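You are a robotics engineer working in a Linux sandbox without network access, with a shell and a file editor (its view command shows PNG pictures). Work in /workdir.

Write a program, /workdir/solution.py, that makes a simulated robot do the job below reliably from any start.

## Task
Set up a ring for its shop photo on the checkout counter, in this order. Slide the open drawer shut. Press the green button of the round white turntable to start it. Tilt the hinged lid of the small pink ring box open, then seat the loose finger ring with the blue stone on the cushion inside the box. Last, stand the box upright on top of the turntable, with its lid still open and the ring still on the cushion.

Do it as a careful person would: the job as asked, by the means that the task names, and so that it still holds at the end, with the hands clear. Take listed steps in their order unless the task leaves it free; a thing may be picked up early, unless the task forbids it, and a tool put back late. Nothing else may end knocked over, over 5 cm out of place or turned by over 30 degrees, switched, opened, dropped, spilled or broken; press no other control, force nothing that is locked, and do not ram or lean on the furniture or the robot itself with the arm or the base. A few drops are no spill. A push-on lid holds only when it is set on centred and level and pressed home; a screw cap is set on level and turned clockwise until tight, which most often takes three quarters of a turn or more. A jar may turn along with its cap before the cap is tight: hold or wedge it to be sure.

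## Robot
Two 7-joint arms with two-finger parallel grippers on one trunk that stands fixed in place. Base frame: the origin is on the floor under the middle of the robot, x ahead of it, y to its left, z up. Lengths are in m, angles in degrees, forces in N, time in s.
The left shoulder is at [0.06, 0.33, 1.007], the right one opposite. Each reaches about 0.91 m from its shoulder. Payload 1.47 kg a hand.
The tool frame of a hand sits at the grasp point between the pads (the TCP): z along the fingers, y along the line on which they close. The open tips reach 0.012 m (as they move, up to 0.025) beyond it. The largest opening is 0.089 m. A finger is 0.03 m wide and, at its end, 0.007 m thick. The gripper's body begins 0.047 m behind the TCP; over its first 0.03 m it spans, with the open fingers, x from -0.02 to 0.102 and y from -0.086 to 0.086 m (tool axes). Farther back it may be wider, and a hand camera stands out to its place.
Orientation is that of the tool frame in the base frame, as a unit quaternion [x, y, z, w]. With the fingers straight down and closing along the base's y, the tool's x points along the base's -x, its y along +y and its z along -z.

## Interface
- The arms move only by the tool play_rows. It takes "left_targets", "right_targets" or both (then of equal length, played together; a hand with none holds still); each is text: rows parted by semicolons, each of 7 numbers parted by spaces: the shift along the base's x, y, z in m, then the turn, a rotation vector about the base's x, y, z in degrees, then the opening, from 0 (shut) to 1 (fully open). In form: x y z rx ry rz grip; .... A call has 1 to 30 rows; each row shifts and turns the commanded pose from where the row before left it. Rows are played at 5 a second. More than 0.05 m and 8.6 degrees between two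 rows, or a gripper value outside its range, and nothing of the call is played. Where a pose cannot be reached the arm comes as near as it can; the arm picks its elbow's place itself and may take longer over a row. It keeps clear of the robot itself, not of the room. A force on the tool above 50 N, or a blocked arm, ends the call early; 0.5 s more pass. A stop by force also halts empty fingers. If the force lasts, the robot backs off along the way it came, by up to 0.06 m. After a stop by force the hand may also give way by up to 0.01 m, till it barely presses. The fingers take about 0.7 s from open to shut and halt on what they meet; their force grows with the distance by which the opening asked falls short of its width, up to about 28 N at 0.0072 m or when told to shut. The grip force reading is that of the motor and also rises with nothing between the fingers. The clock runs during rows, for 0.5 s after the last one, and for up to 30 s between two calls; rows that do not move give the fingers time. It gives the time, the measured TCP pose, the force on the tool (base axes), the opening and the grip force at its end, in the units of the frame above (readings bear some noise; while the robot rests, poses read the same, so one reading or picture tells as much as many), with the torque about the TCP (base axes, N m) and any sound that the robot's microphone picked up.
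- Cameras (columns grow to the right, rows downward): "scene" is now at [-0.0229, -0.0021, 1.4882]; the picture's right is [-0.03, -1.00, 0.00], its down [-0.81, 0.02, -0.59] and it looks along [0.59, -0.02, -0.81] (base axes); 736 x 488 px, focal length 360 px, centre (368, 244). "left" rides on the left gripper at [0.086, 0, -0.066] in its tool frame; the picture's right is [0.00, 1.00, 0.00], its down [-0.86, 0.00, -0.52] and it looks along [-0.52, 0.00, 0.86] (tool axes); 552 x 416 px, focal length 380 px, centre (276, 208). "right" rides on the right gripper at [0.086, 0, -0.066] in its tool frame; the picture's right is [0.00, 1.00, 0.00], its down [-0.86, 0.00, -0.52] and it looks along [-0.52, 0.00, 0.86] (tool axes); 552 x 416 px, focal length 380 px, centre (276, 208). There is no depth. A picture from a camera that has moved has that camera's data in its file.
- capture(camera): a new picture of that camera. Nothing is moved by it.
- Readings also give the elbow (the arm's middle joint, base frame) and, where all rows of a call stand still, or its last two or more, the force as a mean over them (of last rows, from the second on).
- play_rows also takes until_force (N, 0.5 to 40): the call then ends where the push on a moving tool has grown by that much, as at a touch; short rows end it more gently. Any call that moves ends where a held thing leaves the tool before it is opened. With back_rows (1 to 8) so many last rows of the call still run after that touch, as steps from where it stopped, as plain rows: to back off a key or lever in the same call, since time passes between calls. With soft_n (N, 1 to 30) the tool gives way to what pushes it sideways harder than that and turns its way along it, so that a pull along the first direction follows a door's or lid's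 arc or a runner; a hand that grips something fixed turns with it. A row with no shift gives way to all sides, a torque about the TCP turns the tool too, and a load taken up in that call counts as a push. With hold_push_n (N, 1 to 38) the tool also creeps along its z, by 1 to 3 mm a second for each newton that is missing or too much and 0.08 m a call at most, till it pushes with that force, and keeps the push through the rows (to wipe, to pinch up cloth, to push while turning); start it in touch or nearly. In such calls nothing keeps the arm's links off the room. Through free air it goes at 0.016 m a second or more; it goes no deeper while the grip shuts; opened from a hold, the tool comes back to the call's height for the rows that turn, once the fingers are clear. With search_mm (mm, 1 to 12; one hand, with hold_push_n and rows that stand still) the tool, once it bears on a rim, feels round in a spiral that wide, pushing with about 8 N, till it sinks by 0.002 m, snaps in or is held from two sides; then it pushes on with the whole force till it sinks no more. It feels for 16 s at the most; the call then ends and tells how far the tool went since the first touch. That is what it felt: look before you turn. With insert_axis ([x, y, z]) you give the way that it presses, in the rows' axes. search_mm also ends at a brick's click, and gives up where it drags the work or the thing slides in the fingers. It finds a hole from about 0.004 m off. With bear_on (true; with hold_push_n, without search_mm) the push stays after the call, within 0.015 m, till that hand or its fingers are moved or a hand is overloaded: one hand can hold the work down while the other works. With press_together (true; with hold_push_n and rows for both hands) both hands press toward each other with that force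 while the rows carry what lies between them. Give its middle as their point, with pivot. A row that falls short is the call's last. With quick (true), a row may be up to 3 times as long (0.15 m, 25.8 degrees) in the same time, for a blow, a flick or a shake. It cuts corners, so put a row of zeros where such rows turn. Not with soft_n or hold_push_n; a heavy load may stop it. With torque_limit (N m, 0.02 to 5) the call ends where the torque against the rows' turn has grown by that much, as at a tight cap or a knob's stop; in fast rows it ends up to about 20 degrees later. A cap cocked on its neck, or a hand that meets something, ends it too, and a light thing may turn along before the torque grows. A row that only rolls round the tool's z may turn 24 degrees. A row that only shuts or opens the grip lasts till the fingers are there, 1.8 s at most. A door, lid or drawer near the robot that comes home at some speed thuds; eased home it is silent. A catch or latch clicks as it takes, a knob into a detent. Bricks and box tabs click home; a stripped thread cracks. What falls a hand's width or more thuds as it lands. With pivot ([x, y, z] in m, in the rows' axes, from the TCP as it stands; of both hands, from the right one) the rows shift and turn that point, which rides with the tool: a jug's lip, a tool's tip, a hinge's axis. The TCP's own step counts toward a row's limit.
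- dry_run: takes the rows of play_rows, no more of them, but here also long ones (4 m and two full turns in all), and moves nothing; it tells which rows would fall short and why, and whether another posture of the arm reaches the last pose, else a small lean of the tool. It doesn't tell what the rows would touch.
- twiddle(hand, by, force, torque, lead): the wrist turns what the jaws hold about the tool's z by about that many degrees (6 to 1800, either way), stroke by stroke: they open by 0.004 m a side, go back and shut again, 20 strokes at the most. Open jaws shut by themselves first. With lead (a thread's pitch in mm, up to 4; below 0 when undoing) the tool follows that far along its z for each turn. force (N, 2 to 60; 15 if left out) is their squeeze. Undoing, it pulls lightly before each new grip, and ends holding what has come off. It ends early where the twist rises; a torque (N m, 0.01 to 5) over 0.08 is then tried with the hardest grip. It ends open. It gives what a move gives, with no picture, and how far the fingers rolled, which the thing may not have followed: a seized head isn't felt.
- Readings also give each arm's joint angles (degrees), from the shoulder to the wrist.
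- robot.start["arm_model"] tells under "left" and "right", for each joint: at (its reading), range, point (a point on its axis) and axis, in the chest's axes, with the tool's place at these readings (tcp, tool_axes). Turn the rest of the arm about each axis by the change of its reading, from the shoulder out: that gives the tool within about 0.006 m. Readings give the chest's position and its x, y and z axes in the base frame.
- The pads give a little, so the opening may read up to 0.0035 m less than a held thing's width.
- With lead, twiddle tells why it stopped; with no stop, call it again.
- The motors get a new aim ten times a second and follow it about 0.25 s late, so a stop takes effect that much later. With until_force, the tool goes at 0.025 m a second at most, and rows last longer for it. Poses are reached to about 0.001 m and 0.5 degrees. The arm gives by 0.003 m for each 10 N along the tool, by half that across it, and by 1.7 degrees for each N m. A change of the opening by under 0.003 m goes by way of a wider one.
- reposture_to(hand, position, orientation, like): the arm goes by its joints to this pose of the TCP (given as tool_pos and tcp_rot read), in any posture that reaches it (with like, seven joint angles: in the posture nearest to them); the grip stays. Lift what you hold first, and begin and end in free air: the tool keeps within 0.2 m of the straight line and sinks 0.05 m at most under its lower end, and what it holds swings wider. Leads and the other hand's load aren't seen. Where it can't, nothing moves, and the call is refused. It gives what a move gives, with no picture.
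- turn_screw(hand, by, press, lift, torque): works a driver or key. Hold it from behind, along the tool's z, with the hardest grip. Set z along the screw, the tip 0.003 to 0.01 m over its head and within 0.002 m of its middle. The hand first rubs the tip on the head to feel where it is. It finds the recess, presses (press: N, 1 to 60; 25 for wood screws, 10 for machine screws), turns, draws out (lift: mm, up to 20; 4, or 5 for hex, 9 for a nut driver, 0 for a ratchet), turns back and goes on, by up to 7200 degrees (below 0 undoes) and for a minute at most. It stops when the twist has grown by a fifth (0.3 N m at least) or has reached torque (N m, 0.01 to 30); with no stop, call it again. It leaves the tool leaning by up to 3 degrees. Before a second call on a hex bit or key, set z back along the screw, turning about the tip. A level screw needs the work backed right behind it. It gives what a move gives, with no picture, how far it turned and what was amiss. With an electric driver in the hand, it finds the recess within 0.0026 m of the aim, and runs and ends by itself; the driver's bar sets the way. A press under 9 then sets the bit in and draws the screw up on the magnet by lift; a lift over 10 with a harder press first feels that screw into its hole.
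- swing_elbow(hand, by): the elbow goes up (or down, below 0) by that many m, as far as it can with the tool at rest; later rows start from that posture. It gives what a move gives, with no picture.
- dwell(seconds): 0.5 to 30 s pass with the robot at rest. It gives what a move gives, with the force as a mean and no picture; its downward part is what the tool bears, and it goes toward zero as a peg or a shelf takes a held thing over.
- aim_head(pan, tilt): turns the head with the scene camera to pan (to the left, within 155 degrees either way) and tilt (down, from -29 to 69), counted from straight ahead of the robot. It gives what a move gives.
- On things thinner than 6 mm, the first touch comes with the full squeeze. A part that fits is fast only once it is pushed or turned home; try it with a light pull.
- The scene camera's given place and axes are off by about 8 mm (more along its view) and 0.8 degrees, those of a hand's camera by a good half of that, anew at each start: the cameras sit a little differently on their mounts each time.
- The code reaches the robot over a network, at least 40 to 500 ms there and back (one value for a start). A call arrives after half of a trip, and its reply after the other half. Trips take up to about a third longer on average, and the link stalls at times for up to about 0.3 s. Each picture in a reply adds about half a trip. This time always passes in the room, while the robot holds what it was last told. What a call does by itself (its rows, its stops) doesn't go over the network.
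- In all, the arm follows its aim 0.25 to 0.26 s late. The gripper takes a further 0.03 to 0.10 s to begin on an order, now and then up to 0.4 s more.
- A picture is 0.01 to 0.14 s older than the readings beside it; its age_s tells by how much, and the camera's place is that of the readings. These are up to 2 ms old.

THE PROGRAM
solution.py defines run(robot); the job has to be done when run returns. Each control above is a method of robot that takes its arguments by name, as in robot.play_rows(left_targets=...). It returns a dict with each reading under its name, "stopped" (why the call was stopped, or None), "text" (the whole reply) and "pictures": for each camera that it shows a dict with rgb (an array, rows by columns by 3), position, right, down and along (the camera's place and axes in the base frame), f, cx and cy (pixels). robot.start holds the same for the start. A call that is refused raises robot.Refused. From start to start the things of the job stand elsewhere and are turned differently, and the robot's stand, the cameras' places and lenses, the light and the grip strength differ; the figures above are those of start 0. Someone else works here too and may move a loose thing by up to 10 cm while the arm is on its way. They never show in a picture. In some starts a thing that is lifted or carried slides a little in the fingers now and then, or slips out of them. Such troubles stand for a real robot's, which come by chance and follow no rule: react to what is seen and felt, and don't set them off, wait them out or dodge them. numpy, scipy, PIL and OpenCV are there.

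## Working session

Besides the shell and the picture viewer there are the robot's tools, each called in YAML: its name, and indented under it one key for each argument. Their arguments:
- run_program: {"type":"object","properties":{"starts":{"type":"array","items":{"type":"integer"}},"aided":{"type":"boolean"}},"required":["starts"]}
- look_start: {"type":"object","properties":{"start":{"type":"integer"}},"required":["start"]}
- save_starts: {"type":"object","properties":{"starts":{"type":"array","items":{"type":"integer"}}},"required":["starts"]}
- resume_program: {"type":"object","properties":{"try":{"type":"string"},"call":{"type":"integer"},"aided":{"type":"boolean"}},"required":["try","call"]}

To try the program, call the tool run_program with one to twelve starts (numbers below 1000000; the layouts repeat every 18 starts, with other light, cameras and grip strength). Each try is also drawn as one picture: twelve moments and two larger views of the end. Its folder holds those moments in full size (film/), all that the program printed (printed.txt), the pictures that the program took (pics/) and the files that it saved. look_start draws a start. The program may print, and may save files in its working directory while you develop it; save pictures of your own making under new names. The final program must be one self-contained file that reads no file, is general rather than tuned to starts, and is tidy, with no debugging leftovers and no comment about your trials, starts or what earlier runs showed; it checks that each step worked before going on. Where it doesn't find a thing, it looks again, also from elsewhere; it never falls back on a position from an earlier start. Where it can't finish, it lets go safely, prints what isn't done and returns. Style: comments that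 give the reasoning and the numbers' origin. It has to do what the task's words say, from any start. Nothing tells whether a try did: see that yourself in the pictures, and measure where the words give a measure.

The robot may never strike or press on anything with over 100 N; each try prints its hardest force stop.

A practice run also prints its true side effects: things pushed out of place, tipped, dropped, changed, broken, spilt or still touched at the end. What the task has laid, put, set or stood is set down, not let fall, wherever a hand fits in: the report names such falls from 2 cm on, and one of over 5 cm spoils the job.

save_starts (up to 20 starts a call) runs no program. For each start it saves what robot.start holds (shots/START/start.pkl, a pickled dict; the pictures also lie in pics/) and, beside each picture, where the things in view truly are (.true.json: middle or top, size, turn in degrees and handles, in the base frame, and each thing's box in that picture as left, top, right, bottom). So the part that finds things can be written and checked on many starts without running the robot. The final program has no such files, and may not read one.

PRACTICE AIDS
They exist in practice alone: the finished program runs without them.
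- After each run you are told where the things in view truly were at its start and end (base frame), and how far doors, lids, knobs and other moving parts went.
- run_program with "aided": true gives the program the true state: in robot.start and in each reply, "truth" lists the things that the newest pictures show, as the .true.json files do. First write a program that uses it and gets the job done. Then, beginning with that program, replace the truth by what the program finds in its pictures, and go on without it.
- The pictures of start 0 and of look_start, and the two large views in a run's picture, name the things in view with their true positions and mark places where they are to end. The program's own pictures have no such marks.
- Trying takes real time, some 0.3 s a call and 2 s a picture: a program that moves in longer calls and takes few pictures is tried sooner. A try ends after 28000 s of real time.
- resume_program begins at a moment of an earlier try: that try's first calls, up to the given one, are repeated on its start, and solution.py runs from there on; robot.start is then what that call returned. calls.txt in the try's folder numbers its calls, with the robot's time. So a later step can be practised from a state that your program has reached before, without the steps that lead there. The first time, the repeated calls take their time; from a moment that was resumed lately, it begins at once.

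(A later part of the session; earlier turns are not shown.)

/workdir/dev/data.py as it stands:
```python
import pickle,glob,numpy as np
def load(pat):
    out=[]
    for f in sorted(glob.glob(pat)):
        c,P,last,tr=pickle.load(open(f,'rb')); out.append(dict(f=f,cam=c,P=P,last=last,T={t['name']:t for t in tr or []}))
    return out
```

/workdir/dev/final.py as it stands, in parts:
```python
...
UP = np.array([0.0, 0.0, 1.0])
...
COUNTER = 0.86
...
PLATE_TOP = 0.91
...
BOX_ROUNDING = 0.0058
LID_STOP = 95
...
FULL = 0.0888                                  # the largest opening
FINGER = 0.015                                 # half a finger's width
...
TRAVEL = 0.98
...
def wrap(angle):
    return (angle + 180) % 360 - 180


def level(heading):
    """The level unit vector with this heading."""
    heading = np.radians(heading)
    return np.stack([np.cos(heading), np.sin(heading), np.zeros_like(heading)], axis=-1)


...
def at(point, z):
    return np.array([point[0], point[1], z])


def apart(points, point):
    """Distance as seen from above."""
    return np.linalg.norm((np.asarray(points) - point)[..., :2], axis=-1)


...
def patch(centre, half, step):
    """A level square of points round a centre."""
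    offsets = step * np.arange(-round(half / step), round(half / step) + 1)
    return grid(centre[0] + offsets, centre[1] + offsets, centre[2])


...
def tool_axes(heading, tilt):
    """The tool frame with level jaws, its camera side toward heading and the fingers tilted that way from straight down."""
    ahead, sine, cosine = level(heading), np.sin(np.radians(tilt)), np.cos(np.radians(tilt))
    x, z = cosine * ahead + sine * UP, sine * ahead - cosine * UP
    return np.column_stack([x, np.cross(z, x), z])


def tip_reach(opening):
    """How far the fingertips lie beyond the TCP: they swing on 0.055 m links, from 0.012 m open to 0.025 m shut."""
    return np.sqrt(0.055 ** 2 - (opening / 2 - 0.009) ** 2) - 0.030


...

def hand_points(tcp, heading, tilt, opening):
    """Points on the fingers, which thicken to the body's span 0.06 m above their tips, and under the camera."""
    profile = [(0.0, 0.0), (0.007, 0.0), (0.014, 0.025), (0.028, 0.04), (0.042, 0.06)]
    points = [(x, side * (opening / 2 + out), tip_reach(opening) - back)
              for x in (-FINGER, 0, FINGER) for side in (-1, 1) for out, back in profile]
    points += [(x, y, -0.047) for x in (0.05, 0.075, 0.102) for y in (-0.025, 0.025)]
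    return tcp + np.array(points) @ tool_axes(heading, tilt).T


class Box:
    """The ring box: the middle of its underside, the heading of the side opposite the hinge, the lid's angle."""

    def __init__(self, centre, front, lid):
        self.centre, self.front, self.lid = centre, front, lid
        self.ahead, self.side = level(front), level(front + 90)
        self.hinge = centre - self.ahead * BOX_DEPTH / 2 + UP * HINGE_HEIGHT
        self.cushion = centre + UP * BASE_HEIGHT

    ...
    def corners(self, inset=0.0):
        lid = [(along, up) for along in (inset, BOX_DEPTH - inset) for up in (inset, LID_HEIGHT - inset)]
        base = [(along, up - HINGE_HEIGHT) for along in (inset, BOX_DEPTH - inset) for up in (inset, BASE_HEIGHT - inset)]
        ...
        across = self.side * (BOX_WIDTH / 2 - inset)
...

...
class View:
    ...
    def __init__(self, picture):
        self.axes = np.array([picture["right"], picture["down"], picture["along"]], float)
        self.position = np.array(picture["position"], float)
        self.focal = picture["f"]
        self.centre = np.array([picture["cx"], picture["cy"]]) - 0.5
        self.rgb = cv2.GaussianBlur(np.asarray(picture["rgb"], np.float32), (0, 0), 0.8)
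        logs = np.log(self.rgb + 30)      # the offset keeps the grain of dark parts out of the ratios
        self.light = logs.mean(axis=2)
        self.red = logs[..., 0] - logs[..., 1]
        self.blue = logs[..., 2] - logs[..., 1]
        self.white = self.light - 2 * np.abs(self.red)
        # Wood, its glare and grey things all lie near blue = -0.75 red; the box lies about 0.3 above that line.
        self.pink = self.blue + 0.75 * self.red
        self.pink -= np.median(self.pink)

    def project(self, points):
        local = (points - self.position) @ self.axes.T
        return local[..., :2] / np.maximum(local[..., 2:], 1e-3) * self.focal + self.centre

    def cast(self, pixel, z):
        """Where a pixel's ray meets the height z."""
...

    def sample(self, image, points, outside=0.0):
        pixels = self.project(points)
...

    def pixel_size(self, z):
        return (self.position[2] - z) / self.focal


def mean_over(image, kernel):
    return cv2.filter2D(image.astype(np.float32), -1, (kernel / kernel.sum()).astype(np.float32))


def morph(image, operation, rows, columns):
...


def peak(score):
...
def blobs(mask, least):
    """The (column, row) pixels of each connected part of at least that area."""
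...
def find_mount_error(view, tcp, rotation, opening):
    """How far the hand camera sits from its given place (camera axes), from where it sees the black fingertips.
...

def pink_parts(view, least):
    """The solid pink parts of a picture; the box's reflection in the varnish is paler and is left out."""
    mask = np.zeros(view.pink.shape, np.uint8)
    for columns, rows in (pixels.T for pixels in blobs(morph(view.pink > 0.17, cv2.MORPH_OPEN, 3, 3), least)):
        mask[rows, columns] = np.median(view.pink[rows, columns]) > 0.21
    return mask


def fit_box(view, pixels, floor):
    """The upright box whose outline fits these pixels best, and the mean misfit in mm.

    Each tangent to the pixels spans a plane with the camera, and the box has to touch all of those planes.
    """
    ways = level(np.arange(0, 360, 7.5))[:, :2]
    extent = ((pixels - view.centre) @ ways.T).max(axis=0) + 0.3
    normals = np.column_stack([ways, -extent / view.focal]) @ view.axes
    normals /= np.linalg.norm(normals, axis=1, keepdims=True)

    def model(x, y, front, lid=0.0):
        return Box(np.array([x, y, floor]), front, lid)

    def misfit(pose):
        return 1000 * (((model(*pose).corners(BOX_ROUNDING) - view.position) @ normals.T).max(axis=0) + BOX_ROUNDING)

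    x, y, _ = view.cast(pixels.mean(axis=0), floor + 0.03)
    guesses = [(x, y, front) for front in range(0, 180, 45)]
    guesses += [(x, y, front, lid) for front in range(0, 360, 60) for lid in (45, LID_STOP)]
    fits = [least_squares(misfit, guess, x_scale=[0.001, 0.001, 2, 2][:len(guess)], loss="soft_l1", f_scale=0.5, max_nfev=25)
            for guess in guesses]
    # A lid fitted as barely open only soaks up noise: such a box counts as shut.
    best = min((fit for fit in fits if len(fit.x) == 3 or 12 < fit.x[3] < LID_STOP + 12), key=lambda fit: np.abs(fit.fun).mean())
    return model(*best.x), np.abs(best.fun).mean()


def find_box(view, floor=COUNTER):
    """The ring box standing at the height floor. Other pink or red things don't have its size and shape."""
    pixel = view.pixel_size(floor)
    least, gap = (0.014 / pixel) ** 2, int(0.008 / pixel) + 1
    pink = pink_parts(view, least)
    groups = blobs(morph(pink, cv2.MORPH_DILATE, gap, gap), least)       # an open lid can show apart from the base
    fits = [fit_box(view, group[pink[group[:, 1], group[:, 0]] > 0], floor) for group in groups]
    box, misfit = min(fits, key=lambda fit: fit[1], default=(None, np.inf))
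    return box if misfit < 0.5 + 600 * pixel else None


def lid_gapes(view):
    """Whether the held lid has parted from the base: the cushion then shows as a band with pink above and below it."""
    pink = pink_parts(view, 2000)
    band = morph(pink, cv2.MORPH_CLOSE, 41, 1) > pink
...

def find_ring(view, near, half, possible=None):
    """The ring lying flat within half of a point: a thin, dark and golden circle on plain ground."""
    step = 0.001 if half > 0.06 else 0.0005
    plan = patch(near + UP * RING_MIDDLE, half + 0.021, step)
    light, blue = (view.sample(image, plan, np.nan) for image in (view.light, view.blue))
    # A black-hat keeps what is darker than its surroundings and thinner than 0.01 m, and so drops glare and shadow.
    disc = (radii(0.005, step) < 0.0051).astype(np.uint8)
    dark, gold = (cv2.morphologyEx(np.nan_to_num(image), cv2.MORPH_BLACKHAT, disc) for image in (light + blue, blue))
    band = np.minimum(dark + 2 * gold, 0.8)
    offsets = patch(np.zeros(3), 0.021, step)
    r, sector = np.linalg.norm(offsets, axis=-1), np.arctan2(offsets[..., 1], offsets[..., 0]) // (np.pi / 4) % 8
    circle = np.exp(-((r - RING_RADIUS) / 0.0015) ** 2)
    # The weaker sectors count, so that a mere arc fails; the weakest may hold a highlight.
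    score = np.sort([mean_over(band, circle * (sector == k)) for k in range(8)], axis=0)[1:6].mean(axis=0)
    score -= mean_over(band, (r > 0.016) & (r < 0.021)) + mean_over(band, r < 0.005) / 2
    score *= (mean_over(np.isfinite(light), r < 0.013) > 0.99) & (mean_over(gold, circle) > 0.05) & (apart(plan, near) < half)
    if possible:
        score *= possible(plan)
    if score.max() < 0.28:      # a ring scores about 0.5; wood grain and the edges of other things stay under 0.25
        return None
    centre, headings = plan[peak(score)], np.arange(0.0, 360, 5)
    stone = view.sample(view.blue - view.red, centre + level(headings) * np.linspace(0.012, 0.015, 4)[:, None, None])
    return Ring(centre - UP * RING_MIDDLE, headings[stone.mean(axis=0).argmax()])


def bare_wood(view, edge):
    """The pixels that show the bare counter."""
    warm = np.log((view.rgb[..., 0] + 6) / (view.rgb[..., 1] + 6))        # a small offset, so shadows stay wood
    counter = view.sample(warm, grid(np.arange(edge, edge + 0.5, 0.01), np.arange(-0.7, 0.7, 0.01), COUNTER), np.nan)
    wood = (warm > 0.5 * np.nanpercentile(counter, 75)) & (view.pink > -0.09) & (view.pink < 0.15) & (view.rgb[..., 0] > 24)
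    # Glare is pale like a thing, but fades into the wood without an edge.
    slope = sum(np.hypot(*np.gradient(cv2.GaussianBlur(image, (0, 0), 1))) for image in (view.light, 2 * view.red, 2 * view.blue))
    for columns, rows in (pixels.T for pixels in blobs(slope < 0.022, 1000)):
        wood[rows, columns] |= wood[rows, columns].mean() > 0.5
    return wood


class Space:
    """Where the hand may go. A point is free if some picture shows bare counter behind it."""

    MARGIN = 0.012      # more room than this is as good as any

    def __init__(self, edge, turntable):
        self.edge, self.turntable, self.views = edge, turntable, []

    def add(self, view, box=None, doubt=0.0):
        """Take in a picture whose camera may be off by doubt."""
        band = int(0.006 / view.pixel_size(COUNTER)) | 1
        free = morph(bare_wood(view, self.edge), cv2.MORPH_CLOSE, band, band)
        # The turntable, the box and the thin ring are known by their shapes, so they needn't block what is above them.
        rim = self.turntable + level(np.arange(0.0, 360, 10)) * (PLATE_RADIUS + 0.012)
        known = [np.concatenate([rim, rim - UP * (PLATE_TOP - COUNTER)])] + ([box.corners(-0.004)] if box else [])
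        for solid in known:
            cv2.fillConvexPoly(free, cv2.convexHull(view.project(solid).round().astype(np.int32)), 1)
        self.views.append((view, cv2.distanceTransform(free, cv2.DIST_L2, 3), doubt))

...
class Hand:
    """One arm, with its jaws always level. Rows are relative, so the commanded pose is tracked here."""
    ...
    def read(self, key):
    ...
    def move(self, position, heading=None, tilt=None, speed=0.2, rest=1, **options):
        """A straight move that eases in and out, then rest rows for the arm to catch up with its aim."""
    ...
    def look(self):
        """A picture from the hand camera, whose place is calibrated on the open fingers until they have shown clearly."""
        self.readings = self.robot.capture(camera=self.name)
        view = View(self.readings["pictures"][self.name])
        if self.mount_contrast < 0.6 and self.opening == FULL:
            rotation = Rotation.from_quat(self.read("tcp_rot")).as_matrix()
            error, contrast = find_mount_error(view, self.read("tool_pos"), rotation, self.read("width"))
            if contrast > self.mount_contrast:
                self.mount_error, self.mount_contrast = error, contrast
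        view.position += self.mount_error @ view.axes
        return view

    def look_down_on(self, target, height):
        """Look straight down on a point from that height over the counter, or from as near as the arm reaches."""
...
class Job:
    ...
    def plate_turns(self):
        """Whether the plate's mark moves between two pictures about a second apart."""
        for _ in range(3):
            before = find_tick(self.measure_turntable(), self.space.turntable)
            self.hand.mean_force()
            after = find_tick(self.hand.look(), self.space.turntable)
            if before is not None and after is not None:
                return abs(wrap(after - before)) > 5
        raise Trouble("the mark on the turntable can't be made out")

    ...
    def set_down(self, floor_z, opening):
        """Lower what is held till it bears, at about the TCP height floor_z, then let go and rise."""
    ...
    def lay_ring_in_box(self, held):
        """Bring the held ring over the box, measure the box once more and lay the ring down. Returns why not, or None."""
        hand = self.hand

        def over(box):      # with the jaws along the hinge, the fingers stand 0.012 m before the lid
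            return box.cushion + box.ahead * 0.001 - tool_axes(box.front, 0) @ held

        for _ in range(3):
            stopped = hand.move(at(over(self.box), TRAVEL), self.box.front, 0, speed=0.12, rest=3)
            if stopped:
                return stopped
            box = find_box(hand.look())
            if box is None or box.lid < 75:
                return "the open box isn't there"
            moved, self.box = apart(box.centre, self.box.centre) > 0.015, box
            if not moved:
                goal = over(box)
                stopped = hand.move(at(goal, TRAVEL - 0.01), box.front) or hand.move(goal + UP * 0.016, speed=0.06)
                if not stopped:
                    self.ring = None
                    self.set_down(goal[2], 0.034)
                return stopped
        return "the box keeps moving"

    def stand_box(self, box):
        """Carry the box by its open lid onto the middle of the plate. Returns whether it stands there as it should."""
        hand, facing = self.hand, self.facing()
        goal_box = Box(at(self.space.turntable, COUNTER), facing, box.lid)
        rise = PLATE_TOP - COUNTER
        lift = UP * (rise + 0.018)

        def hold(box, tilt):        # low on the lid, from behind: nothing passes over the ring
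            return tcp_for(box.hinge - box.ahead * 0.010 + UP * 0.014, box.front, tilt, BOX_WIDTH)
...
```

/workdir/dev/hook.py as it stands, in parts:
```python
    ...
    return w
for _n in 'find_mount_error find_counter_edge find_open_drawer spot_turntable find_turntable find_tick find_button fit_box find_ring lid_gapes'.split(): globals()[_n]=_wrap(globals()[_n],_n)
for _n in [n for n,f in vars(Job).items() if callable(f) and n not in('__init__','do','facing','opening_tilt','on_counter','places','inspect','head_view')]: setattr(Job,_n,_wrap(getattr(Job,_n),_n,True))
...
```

```bash
cd /workdir && python3 - <<'E'
s=open('dev/final.py').read()
def rep(a,b):
    global s
    assert s.count(a)==1,(s.count(a),a); s=s.replace(a,b)
rep('''        self.pink -= np.median(self.pink)
''','''        self.pink -= np.median(self.pink)
        # Where an outline may be cut off: at the picture's border, and at whatever is covered later.
        self.covered = np.pad(np.zeros(np.subtract(self.pink.shape, 4), np.uint8), 2, constant_values=1)
''')
rep('''    def pixel_size(self, z):
        return (self.position[2] - z) / self.focal
''','''    def pixel_size(self, z):
        return (self.position[2] - z) / self.focal

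    def paint(self, mask, solid):
        """Set the pixels that a convex solid covers."""
        cv2.fillConvexPoly(mask, cv2.convexHull(self.project(solid).round().astype(np.int32)), 1)
''')
a=s.index('def pink_parts'); b=s.index('def find_ring')
s=s[:a]+'''def fit_box(view, pixels, floor):
    """The upright box whose outline fits these pixels best, and the mean misfit in mm.

    Each tangent to the pixels spans a plane with the camera, and the box has to touch that plane.
    Where the outline is cut off, the box may reach beyond it.
    """
    ways = level(np.arange(0, 360, 7.5))[:, :2]
    extents = (pixels - view.centre) @ ways.T
    columns, rows = pixels[extents.argmax(axis=0)].T
    cut = view.covered[rows, columns] > 0
    if cut.mean() > 0.6:
        return None, np.inf
    normals = np.column_stack([ways, -(extents.max(axis=0) + 0.3) / view.focal]) @ view.axes
    normals /= np.linalg.norm(normals, axis=1, keepdims=True)

    def model(x, y, front, lid=0.0):
        return Box(np.array([x, y, floor]), front, lid)

    def misfit(pose):
        beyond = 1000 * (((model(*pose).corners(BOX_ROUNDING) - view.position) @ normals.T).max(axis=0) + BOX_ROUNDING)
        return np.where(cut & (beyond > 0), 0.02 * beyond, beyond)

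    x, y, _ = view.cast(pixels.mean(axis=0), floor + 0.03)
    guesses = [(x, y, front) for front in range(0, 180, 45)]
    guesses += [(x, y, front, lid) for front in range(0, 360, 60) for lid in (45, LID_STOP)]
    fits = [least_squares(misfit, guess, x_scale=[0.001, 0.001, 2, 2][:len(guess)], loss="soft_l1", f_scale=0.5, max_nfev=25)
            for guess in guesses]
    # A lid fitted as barely open only soaks up noise: such a box counts as shut.
    best = min((fit for fit in fits if len(fit.x) == 3 or 12 < fit.x[3] < LID_STOP + 12), key=lambda fit: np.abs(fit.fun).mean())
    return model(*best.x), np.abs(best.fun).sum() / np.count_nonzero(~cut)


def find_box(view, floor=COUNTER):
    """The ring box standing at the height floor. Other pink or red things don't have its size and shape."""
    pixel = view.pixel_size(floor)
    least, gap = (0.014 / pixel) ** 2, int(0.008 / pixel) + 1
    pink = np.zeros(view.pink.shape, bool)
    for columns, rows in (pixels.T for pixels in blobs(morph(view.pink > 0.17, cv2.MORPH_OPEN, 3, 3), least)):
        pink[rows, columns] = np.median(view.pink[rows, columns]) > 0.21      # its reflection in the varnish is paler
    groups = blobs(morph(pink, cv2.MORPH_DILATE, gap, gap), least)            # an open lid can show apart from the base
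    fits = [fit_box(view, group[pink[group[:, 1], group[:, 0]]], floor) for group in groups]
    box, misfit = min(fits, key=lambda fit: fit[1], default=(None, np.inf))
    return box if misfit < 0.5 + 600 * pixel else None


def lid_gapes(view):
    """Whether the held lid has parted from the base: the cushion then splits the pink between the fingers in two."""
    column, row = view.centre.astype(int)
    pink = np.median(view.pink[row - 100:row + 70, column - 40:column + 40], axis=1, keepdims=True) > 0.2
    return len(blobs(morph(pink, cv2.MORPH_CLOSE, 3, 1), 15)) > 1


'''+s[b:]
a=s.index('    wood = (warm >'); b=s.index('class Space')
s=s[:a]+'''    return (warm > 0.45 * np.nanpercentile(counter, 75)) & (view.pink > -0.09) & (view.pink < 0.15)


'''+s[b:]
rep('''    """The pixels that show the bare counter."""''','''    """The pixels that show the bare counter. Glare is missed, but it lies elsewhere in the next picture."""''')
rep('''        known = [np.concatenate([rim, rim - UP * (PLATE_TOP - COUNTER)])] + ([box.corners(-0.004)] if box else [])
        for solid in known:
            cv2.fillConvexPoly(free, cv2.convexHull(view.project(solid).round().astype(np.int32)), 1)
''','''        view.paint(free, np.concatenate([rim, rim - UP * (PLATE_TOP - COUNTER)]))
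        if box:
            view.paint(free, box.corners(-0.004))
        free[view.covered > 0] = 0
''')
a=s.index('def hand_points'); b=s.index('class Box')
s=s[:a]+'''def finger_points(opening, side, margin=0.0):
    """Points on a finger (tool frame), which thickens from 0.007 m at its end to the body's span 0.06 m higher up."""
    profile = [(-margin, -margin), (0.007 + margin, -margin), (0.014 + margin, 0.025), (0.028, 0.04), (0.042, 0.06), (-margin, 0.04)]
    return np.array([(x, side * (opening / 2 + out), tip_reach(opening) - back)
                     for x in (-FINGER - margin, 0, FINGER + margin) for out, back in profile])


def hand_points(tcp, heading, tilt, opening):
    """Points on both fingers and under the camera: the parts of the hand that come near things."""
    camera = [(x, y, -0.047) for x in (0.05, 0.075, 0.102) for y in (-0.025, 0.025)]
    points = np.concatenate([finger_points(opening, -1), finger_points(opening, 1), camera])
    return tcp + points @ tool_axes(heading, tilt).T


'''+s[b:]
rep('''        if self.mount_contrast < 0.6 and self.opening == FULL:
            rotation = Rotation.from_quat(self.read("tcp_rot")).as_matrix()
            error, contrast = find_mount_error(view, self.read("tool_pos"), rotation, self.read("width"))
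''','''        tcp, rotation, width = self.read("tool_pos"), Rotation.from_quat(self.read("tcp_rot")).as_matrix(), self.read("width")
        if self.mount_contrast < 0.55 and self.opening == FULL:
            error, contrast = find_mount_error(view, tcp, rotation, width)
''')
rep('''        view.position += self.mount_error @ view.axes
''','''        view.position += self.mount_error @ view.axes
        for side in (-1, 1):
            view.paint(view.covered, tcp + finger_points(width, side, margin=0.002) @ rotation.T)
''')
open('dev/final.py','w').write(s)
E
cat > dev/t11.py <<'E'
import sys,time,pickle; sys.path.insert(0,'dev')
from data import load; from view import starts
from final import *
import final
fb=final.fit_box; M=[]
def w(*a): r=fb(*a); M.append(round(r[1],2)); return r
final.fit_box=w
class Rb:
    def capture(s,camera): return {**s.d['last'],'pictures':{camera:s.d['P']}}
tiles=[]
for r in ['007_start1','008_start11','008_start6','008_start16','008_start10']:
    D=load(f'runs/{r}/v*.pkl'); d=[d for d in D if 'tt1' in d['f']][0]; rb=Rb(); rb.d=d; H=Hand(rb,'right',d['last']); H.look(); print(r,H.mount_contrast)
    for d in D:
        if d['cam']!='right': continue
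        n=d['f'].split('_')[-1][:-4]; rb.d=d; v=H.look(); T=d['T']
        if n in('boxheld','peek','boxat'): print('  ',n,lid_gapes(v),end='')
        elif n in('look0','look1','look2','button','tt1','ring','ringover','seated','done1'):
            M.clear(); b=find_box(v,PLATE_TOP if n=='done1' else COUNTER); print('  ',n,[float(m) for m in M],b and (((b.centre-T['ring box']['centre'])[:2]*1000).round(1).tolist(),round(wrap(b.front-T['ring box']['yaw']+90)),round(b.lid)),end='')
        if n in('look1','ringover'):
            im=d['P']['rgb'].copy(); k=v.covered>0; im[k,1]=np.maximum(im[k,1],70); tiles.append(cv2.resize(im,(368,277)))
    print()
cv2.imwrite('pics/m.png',np.vstack([np.hstack(tiles[i::2]) for i in range(2)])[...,::-1])
E
python3 dev/t11.py
```

```text
007_start1 0.6647549271583557
   look0 [] None   look1 [5.28] None   look2 [] None   button [inf] None   tt1 [inf] None   boxat False   boxheld False   peek True   peek False   ring [] None   ringover [0.32] ([0.2, 0.4], 2, 85)   seated [0.26] ([0.0, 0.7], 1, 85)   done1 [0.2, inf] ([-0.1, 0.3], -2, 85)
008_start11 0.6817326545715332
   look0 [0.3] ([0.9, 1.0], -179, 0)   look1 [8.63] None   look2 [] None   button [2.19] None   tt1 [1.74] None   boxat False   boxheld False   peek True   ring [7.18] None   ringover [0.63, inf] ([-0.2, 0.2], 0, 0)   seated [0.2] ([-0.0, 0.4], 0, 90)   done1 [0.27, inf] ([0.1, 0.3], -2, 90)
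008_start6 0.6542778015136719
   look0 [0.27] ([1.0, 0.1], 0, 0)   look1 [4.7, 0.61] ([-0.1, 0.5], 91, 22)   look2 [] None   button [inf, 0.73] ([1.1, -0.1], 1, 0)   tt1 [1.58, inf] None   boxat False   boxheld False   peek True   ring [] None   ringover [0.52, inf] ([0.7, -0.1], 2, 46)   seated [0.35] ([0.8, -0.1], 0, 99)   done1 [0.19] ([0.8, -0.1], -1, 93)
008_start16 0.6893641948699951
   look0 [0.41] ([-0.7, -1.5], 180, 0)   look1 [4.52, 0.36] ([-0.4, -0.8], 179, 0)   look2 [inf] None   button [inf, 0.34] ([0.1, 0.5], 180, 0)   tt1 [inf, 0.54] ([0.9, 0.5], -179, 0)   boxat False   boxheld False   peek True   ring [0.31] ([0.0, -0.6], 1, 99)   ringover [0.58] ([-0.5, -1.3], -2, 97)   seated [0.42] ([-0.5, -1.2], -1, 99)   done1 [0.3] ([0.5, -1.4], -1, 92)
008_start10 0.6754733920097351
   look0 [0.25] ([-0.9, 0.9], 0, 0)   look1 [4.94, 0.28] ([-0.2, 0.4], 1, 0)   look2 [inf] None   button [inf] None   tt1 [1.61] None   boxat False   boxheld False   peek True   ring [0.64] ([-1.2, 0.1], 1, 89)   ringover [4.45, inf] None   seated [0.2] ([-0.8, 0.2], 1, 96)   done1 [0.21] ([-1.3, 0.4], -4, 93)
```

View /workdir/pics/m.png

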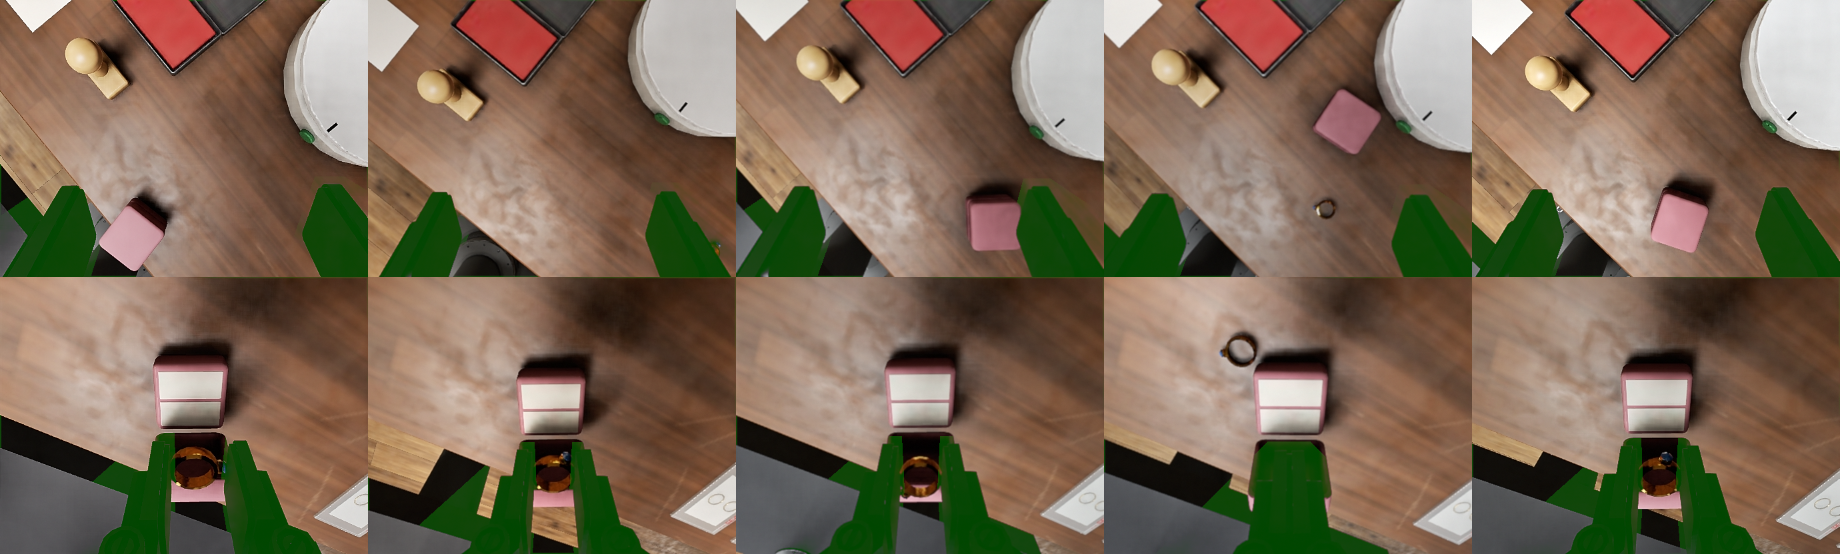

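```bash
cd /workdir && python3 - <<'E'
s=open('dev/final.py').read()
def rep(a,b):
    global s
    assert s.count(a)==1,(s.count(a),a); s=s.replace(a,b)
rep('''        pink[rows, columns] = np.median(view.pink[rows, columns]) > 0.21      # its reflection in the varnish is paler
''','''        # Its reflection in the varnish is paler than the box, and the red ink pad is stronger.
        pink[rows, columns] = 0.21 < np.median(view.pink[rows, columns]) < 0.5
''')
rep('''def lid_gapes(view):''','''def follow_box(view, box):
    """The open box, found again near where it was by its white cushion in the pink rim; the lid may be hidden."""
    plan, offsets = patch(box.cushion, 0.045, 0.0005), patch(np.zeros(3), 0.035, 0.0005)
    square = np.maximum(np.abs(offsets @ box.ahead), np.abs(offsets @ box.side))
    colour = view.sample(view.pink + view.red, plan)
    score = mean_over(colour, (square > 0.0205) & (square < 0.024)) - mean_over(colour, (square > 0.016) & (square < 0.0195))
    score[apart(plan, box.centre) > 0.02] = 0
    return Box(at(plan[peak(score)], box.centre[2]), box.front, box.lid) if score.max() > 0.3 else None


def lid_gapes(view):''')
a=s.index('        for _ in range(3):\n            stopped = hand.move(at(over(self.box)'); b=s.index('    def stand_box')
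s=s[:a]+'''        stopped = hand.move(at(over(self.box), TRAVEL), self.box.front, 0, speed=0.12, rest=3)
        if stopped:
            return stopped
        view = hand.look()
        box = follow_box(view, self.box)
        if box is None:
            self.box = find_box(view) or self.box
            return "the box has moved"
        goal = over(box)
        stopped = hand.move(goal + UP * 0.016, speed=0.08)
        if not stopped:
            self.ring = None
            self.set_down(goal[2], 0.034)
        return stopped

'''+s[b:]
open('dev/final.py','w').write(s)
E
cat > dev/t13.py <<'E'
exec(open('dev/t11.py').read().split('tiles=[]')[0])
pk=final.peak
def p2(s): print(round(float(s.max()),2),end=' '); return pk(s)
for r in ['007_start1','008_start11','008_start6','008_start16','008_start10']:
    D=load(f'runs/{r}/v*.pkl'); d=[d for d in D if 'tt1' in d['f']][0]; rb=Rb(); rb.d=d; H=Hand(rb,'right',d['last']); H.look(); final.peak=p2
    d=[d for d in D if 'ringover' in d['f']][0]; rb.d=d; v=H.look(); t=d['T']['ring box']; c=at(t['centre'],.86)
    for dc,df in(((.004,.003,0),0),((0,0,0),5),((0,0,0),15),((.04,0,0),0),((0,.03,0),0)):
        b=follow_box(v,Box(c+dc,t['yaw']-90+df,95)); print(b and ((b.centre-c)*1000).round(1)[:2],end=' | ')
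    print(); final.peak=pk
E
python3 dev/t13.py; sed -i 's/fit_box find_ring/fit_box follow_box find_ring/' dev/hook.py; cat dev/final.py dev/hook.py > solution.py; python3 -c "import ast;ast.parse(open('solution.py').read())"; python3 -m pyflakes dev/final.py 2>&1 | head
```

```text
0.49 [0.5 1. ] | 0.44 [0.5 1. ] | None | None | None | 
0.48 [0.5 1. ] | 0.42 [0.5 1. ] | None | None | None | 
0.47 [1.5 0.5] | 0.42 [1.5 0.5] | None | None | None | 
0.45 [ 0.5 -0.5] | 0.39 [ 0.5 -0.5] | None | None | None | 
0.49 [0.  0.5] | 0.43 [0.  0.5] | None | None | None | 
python3.13: No module named pyflakes
```

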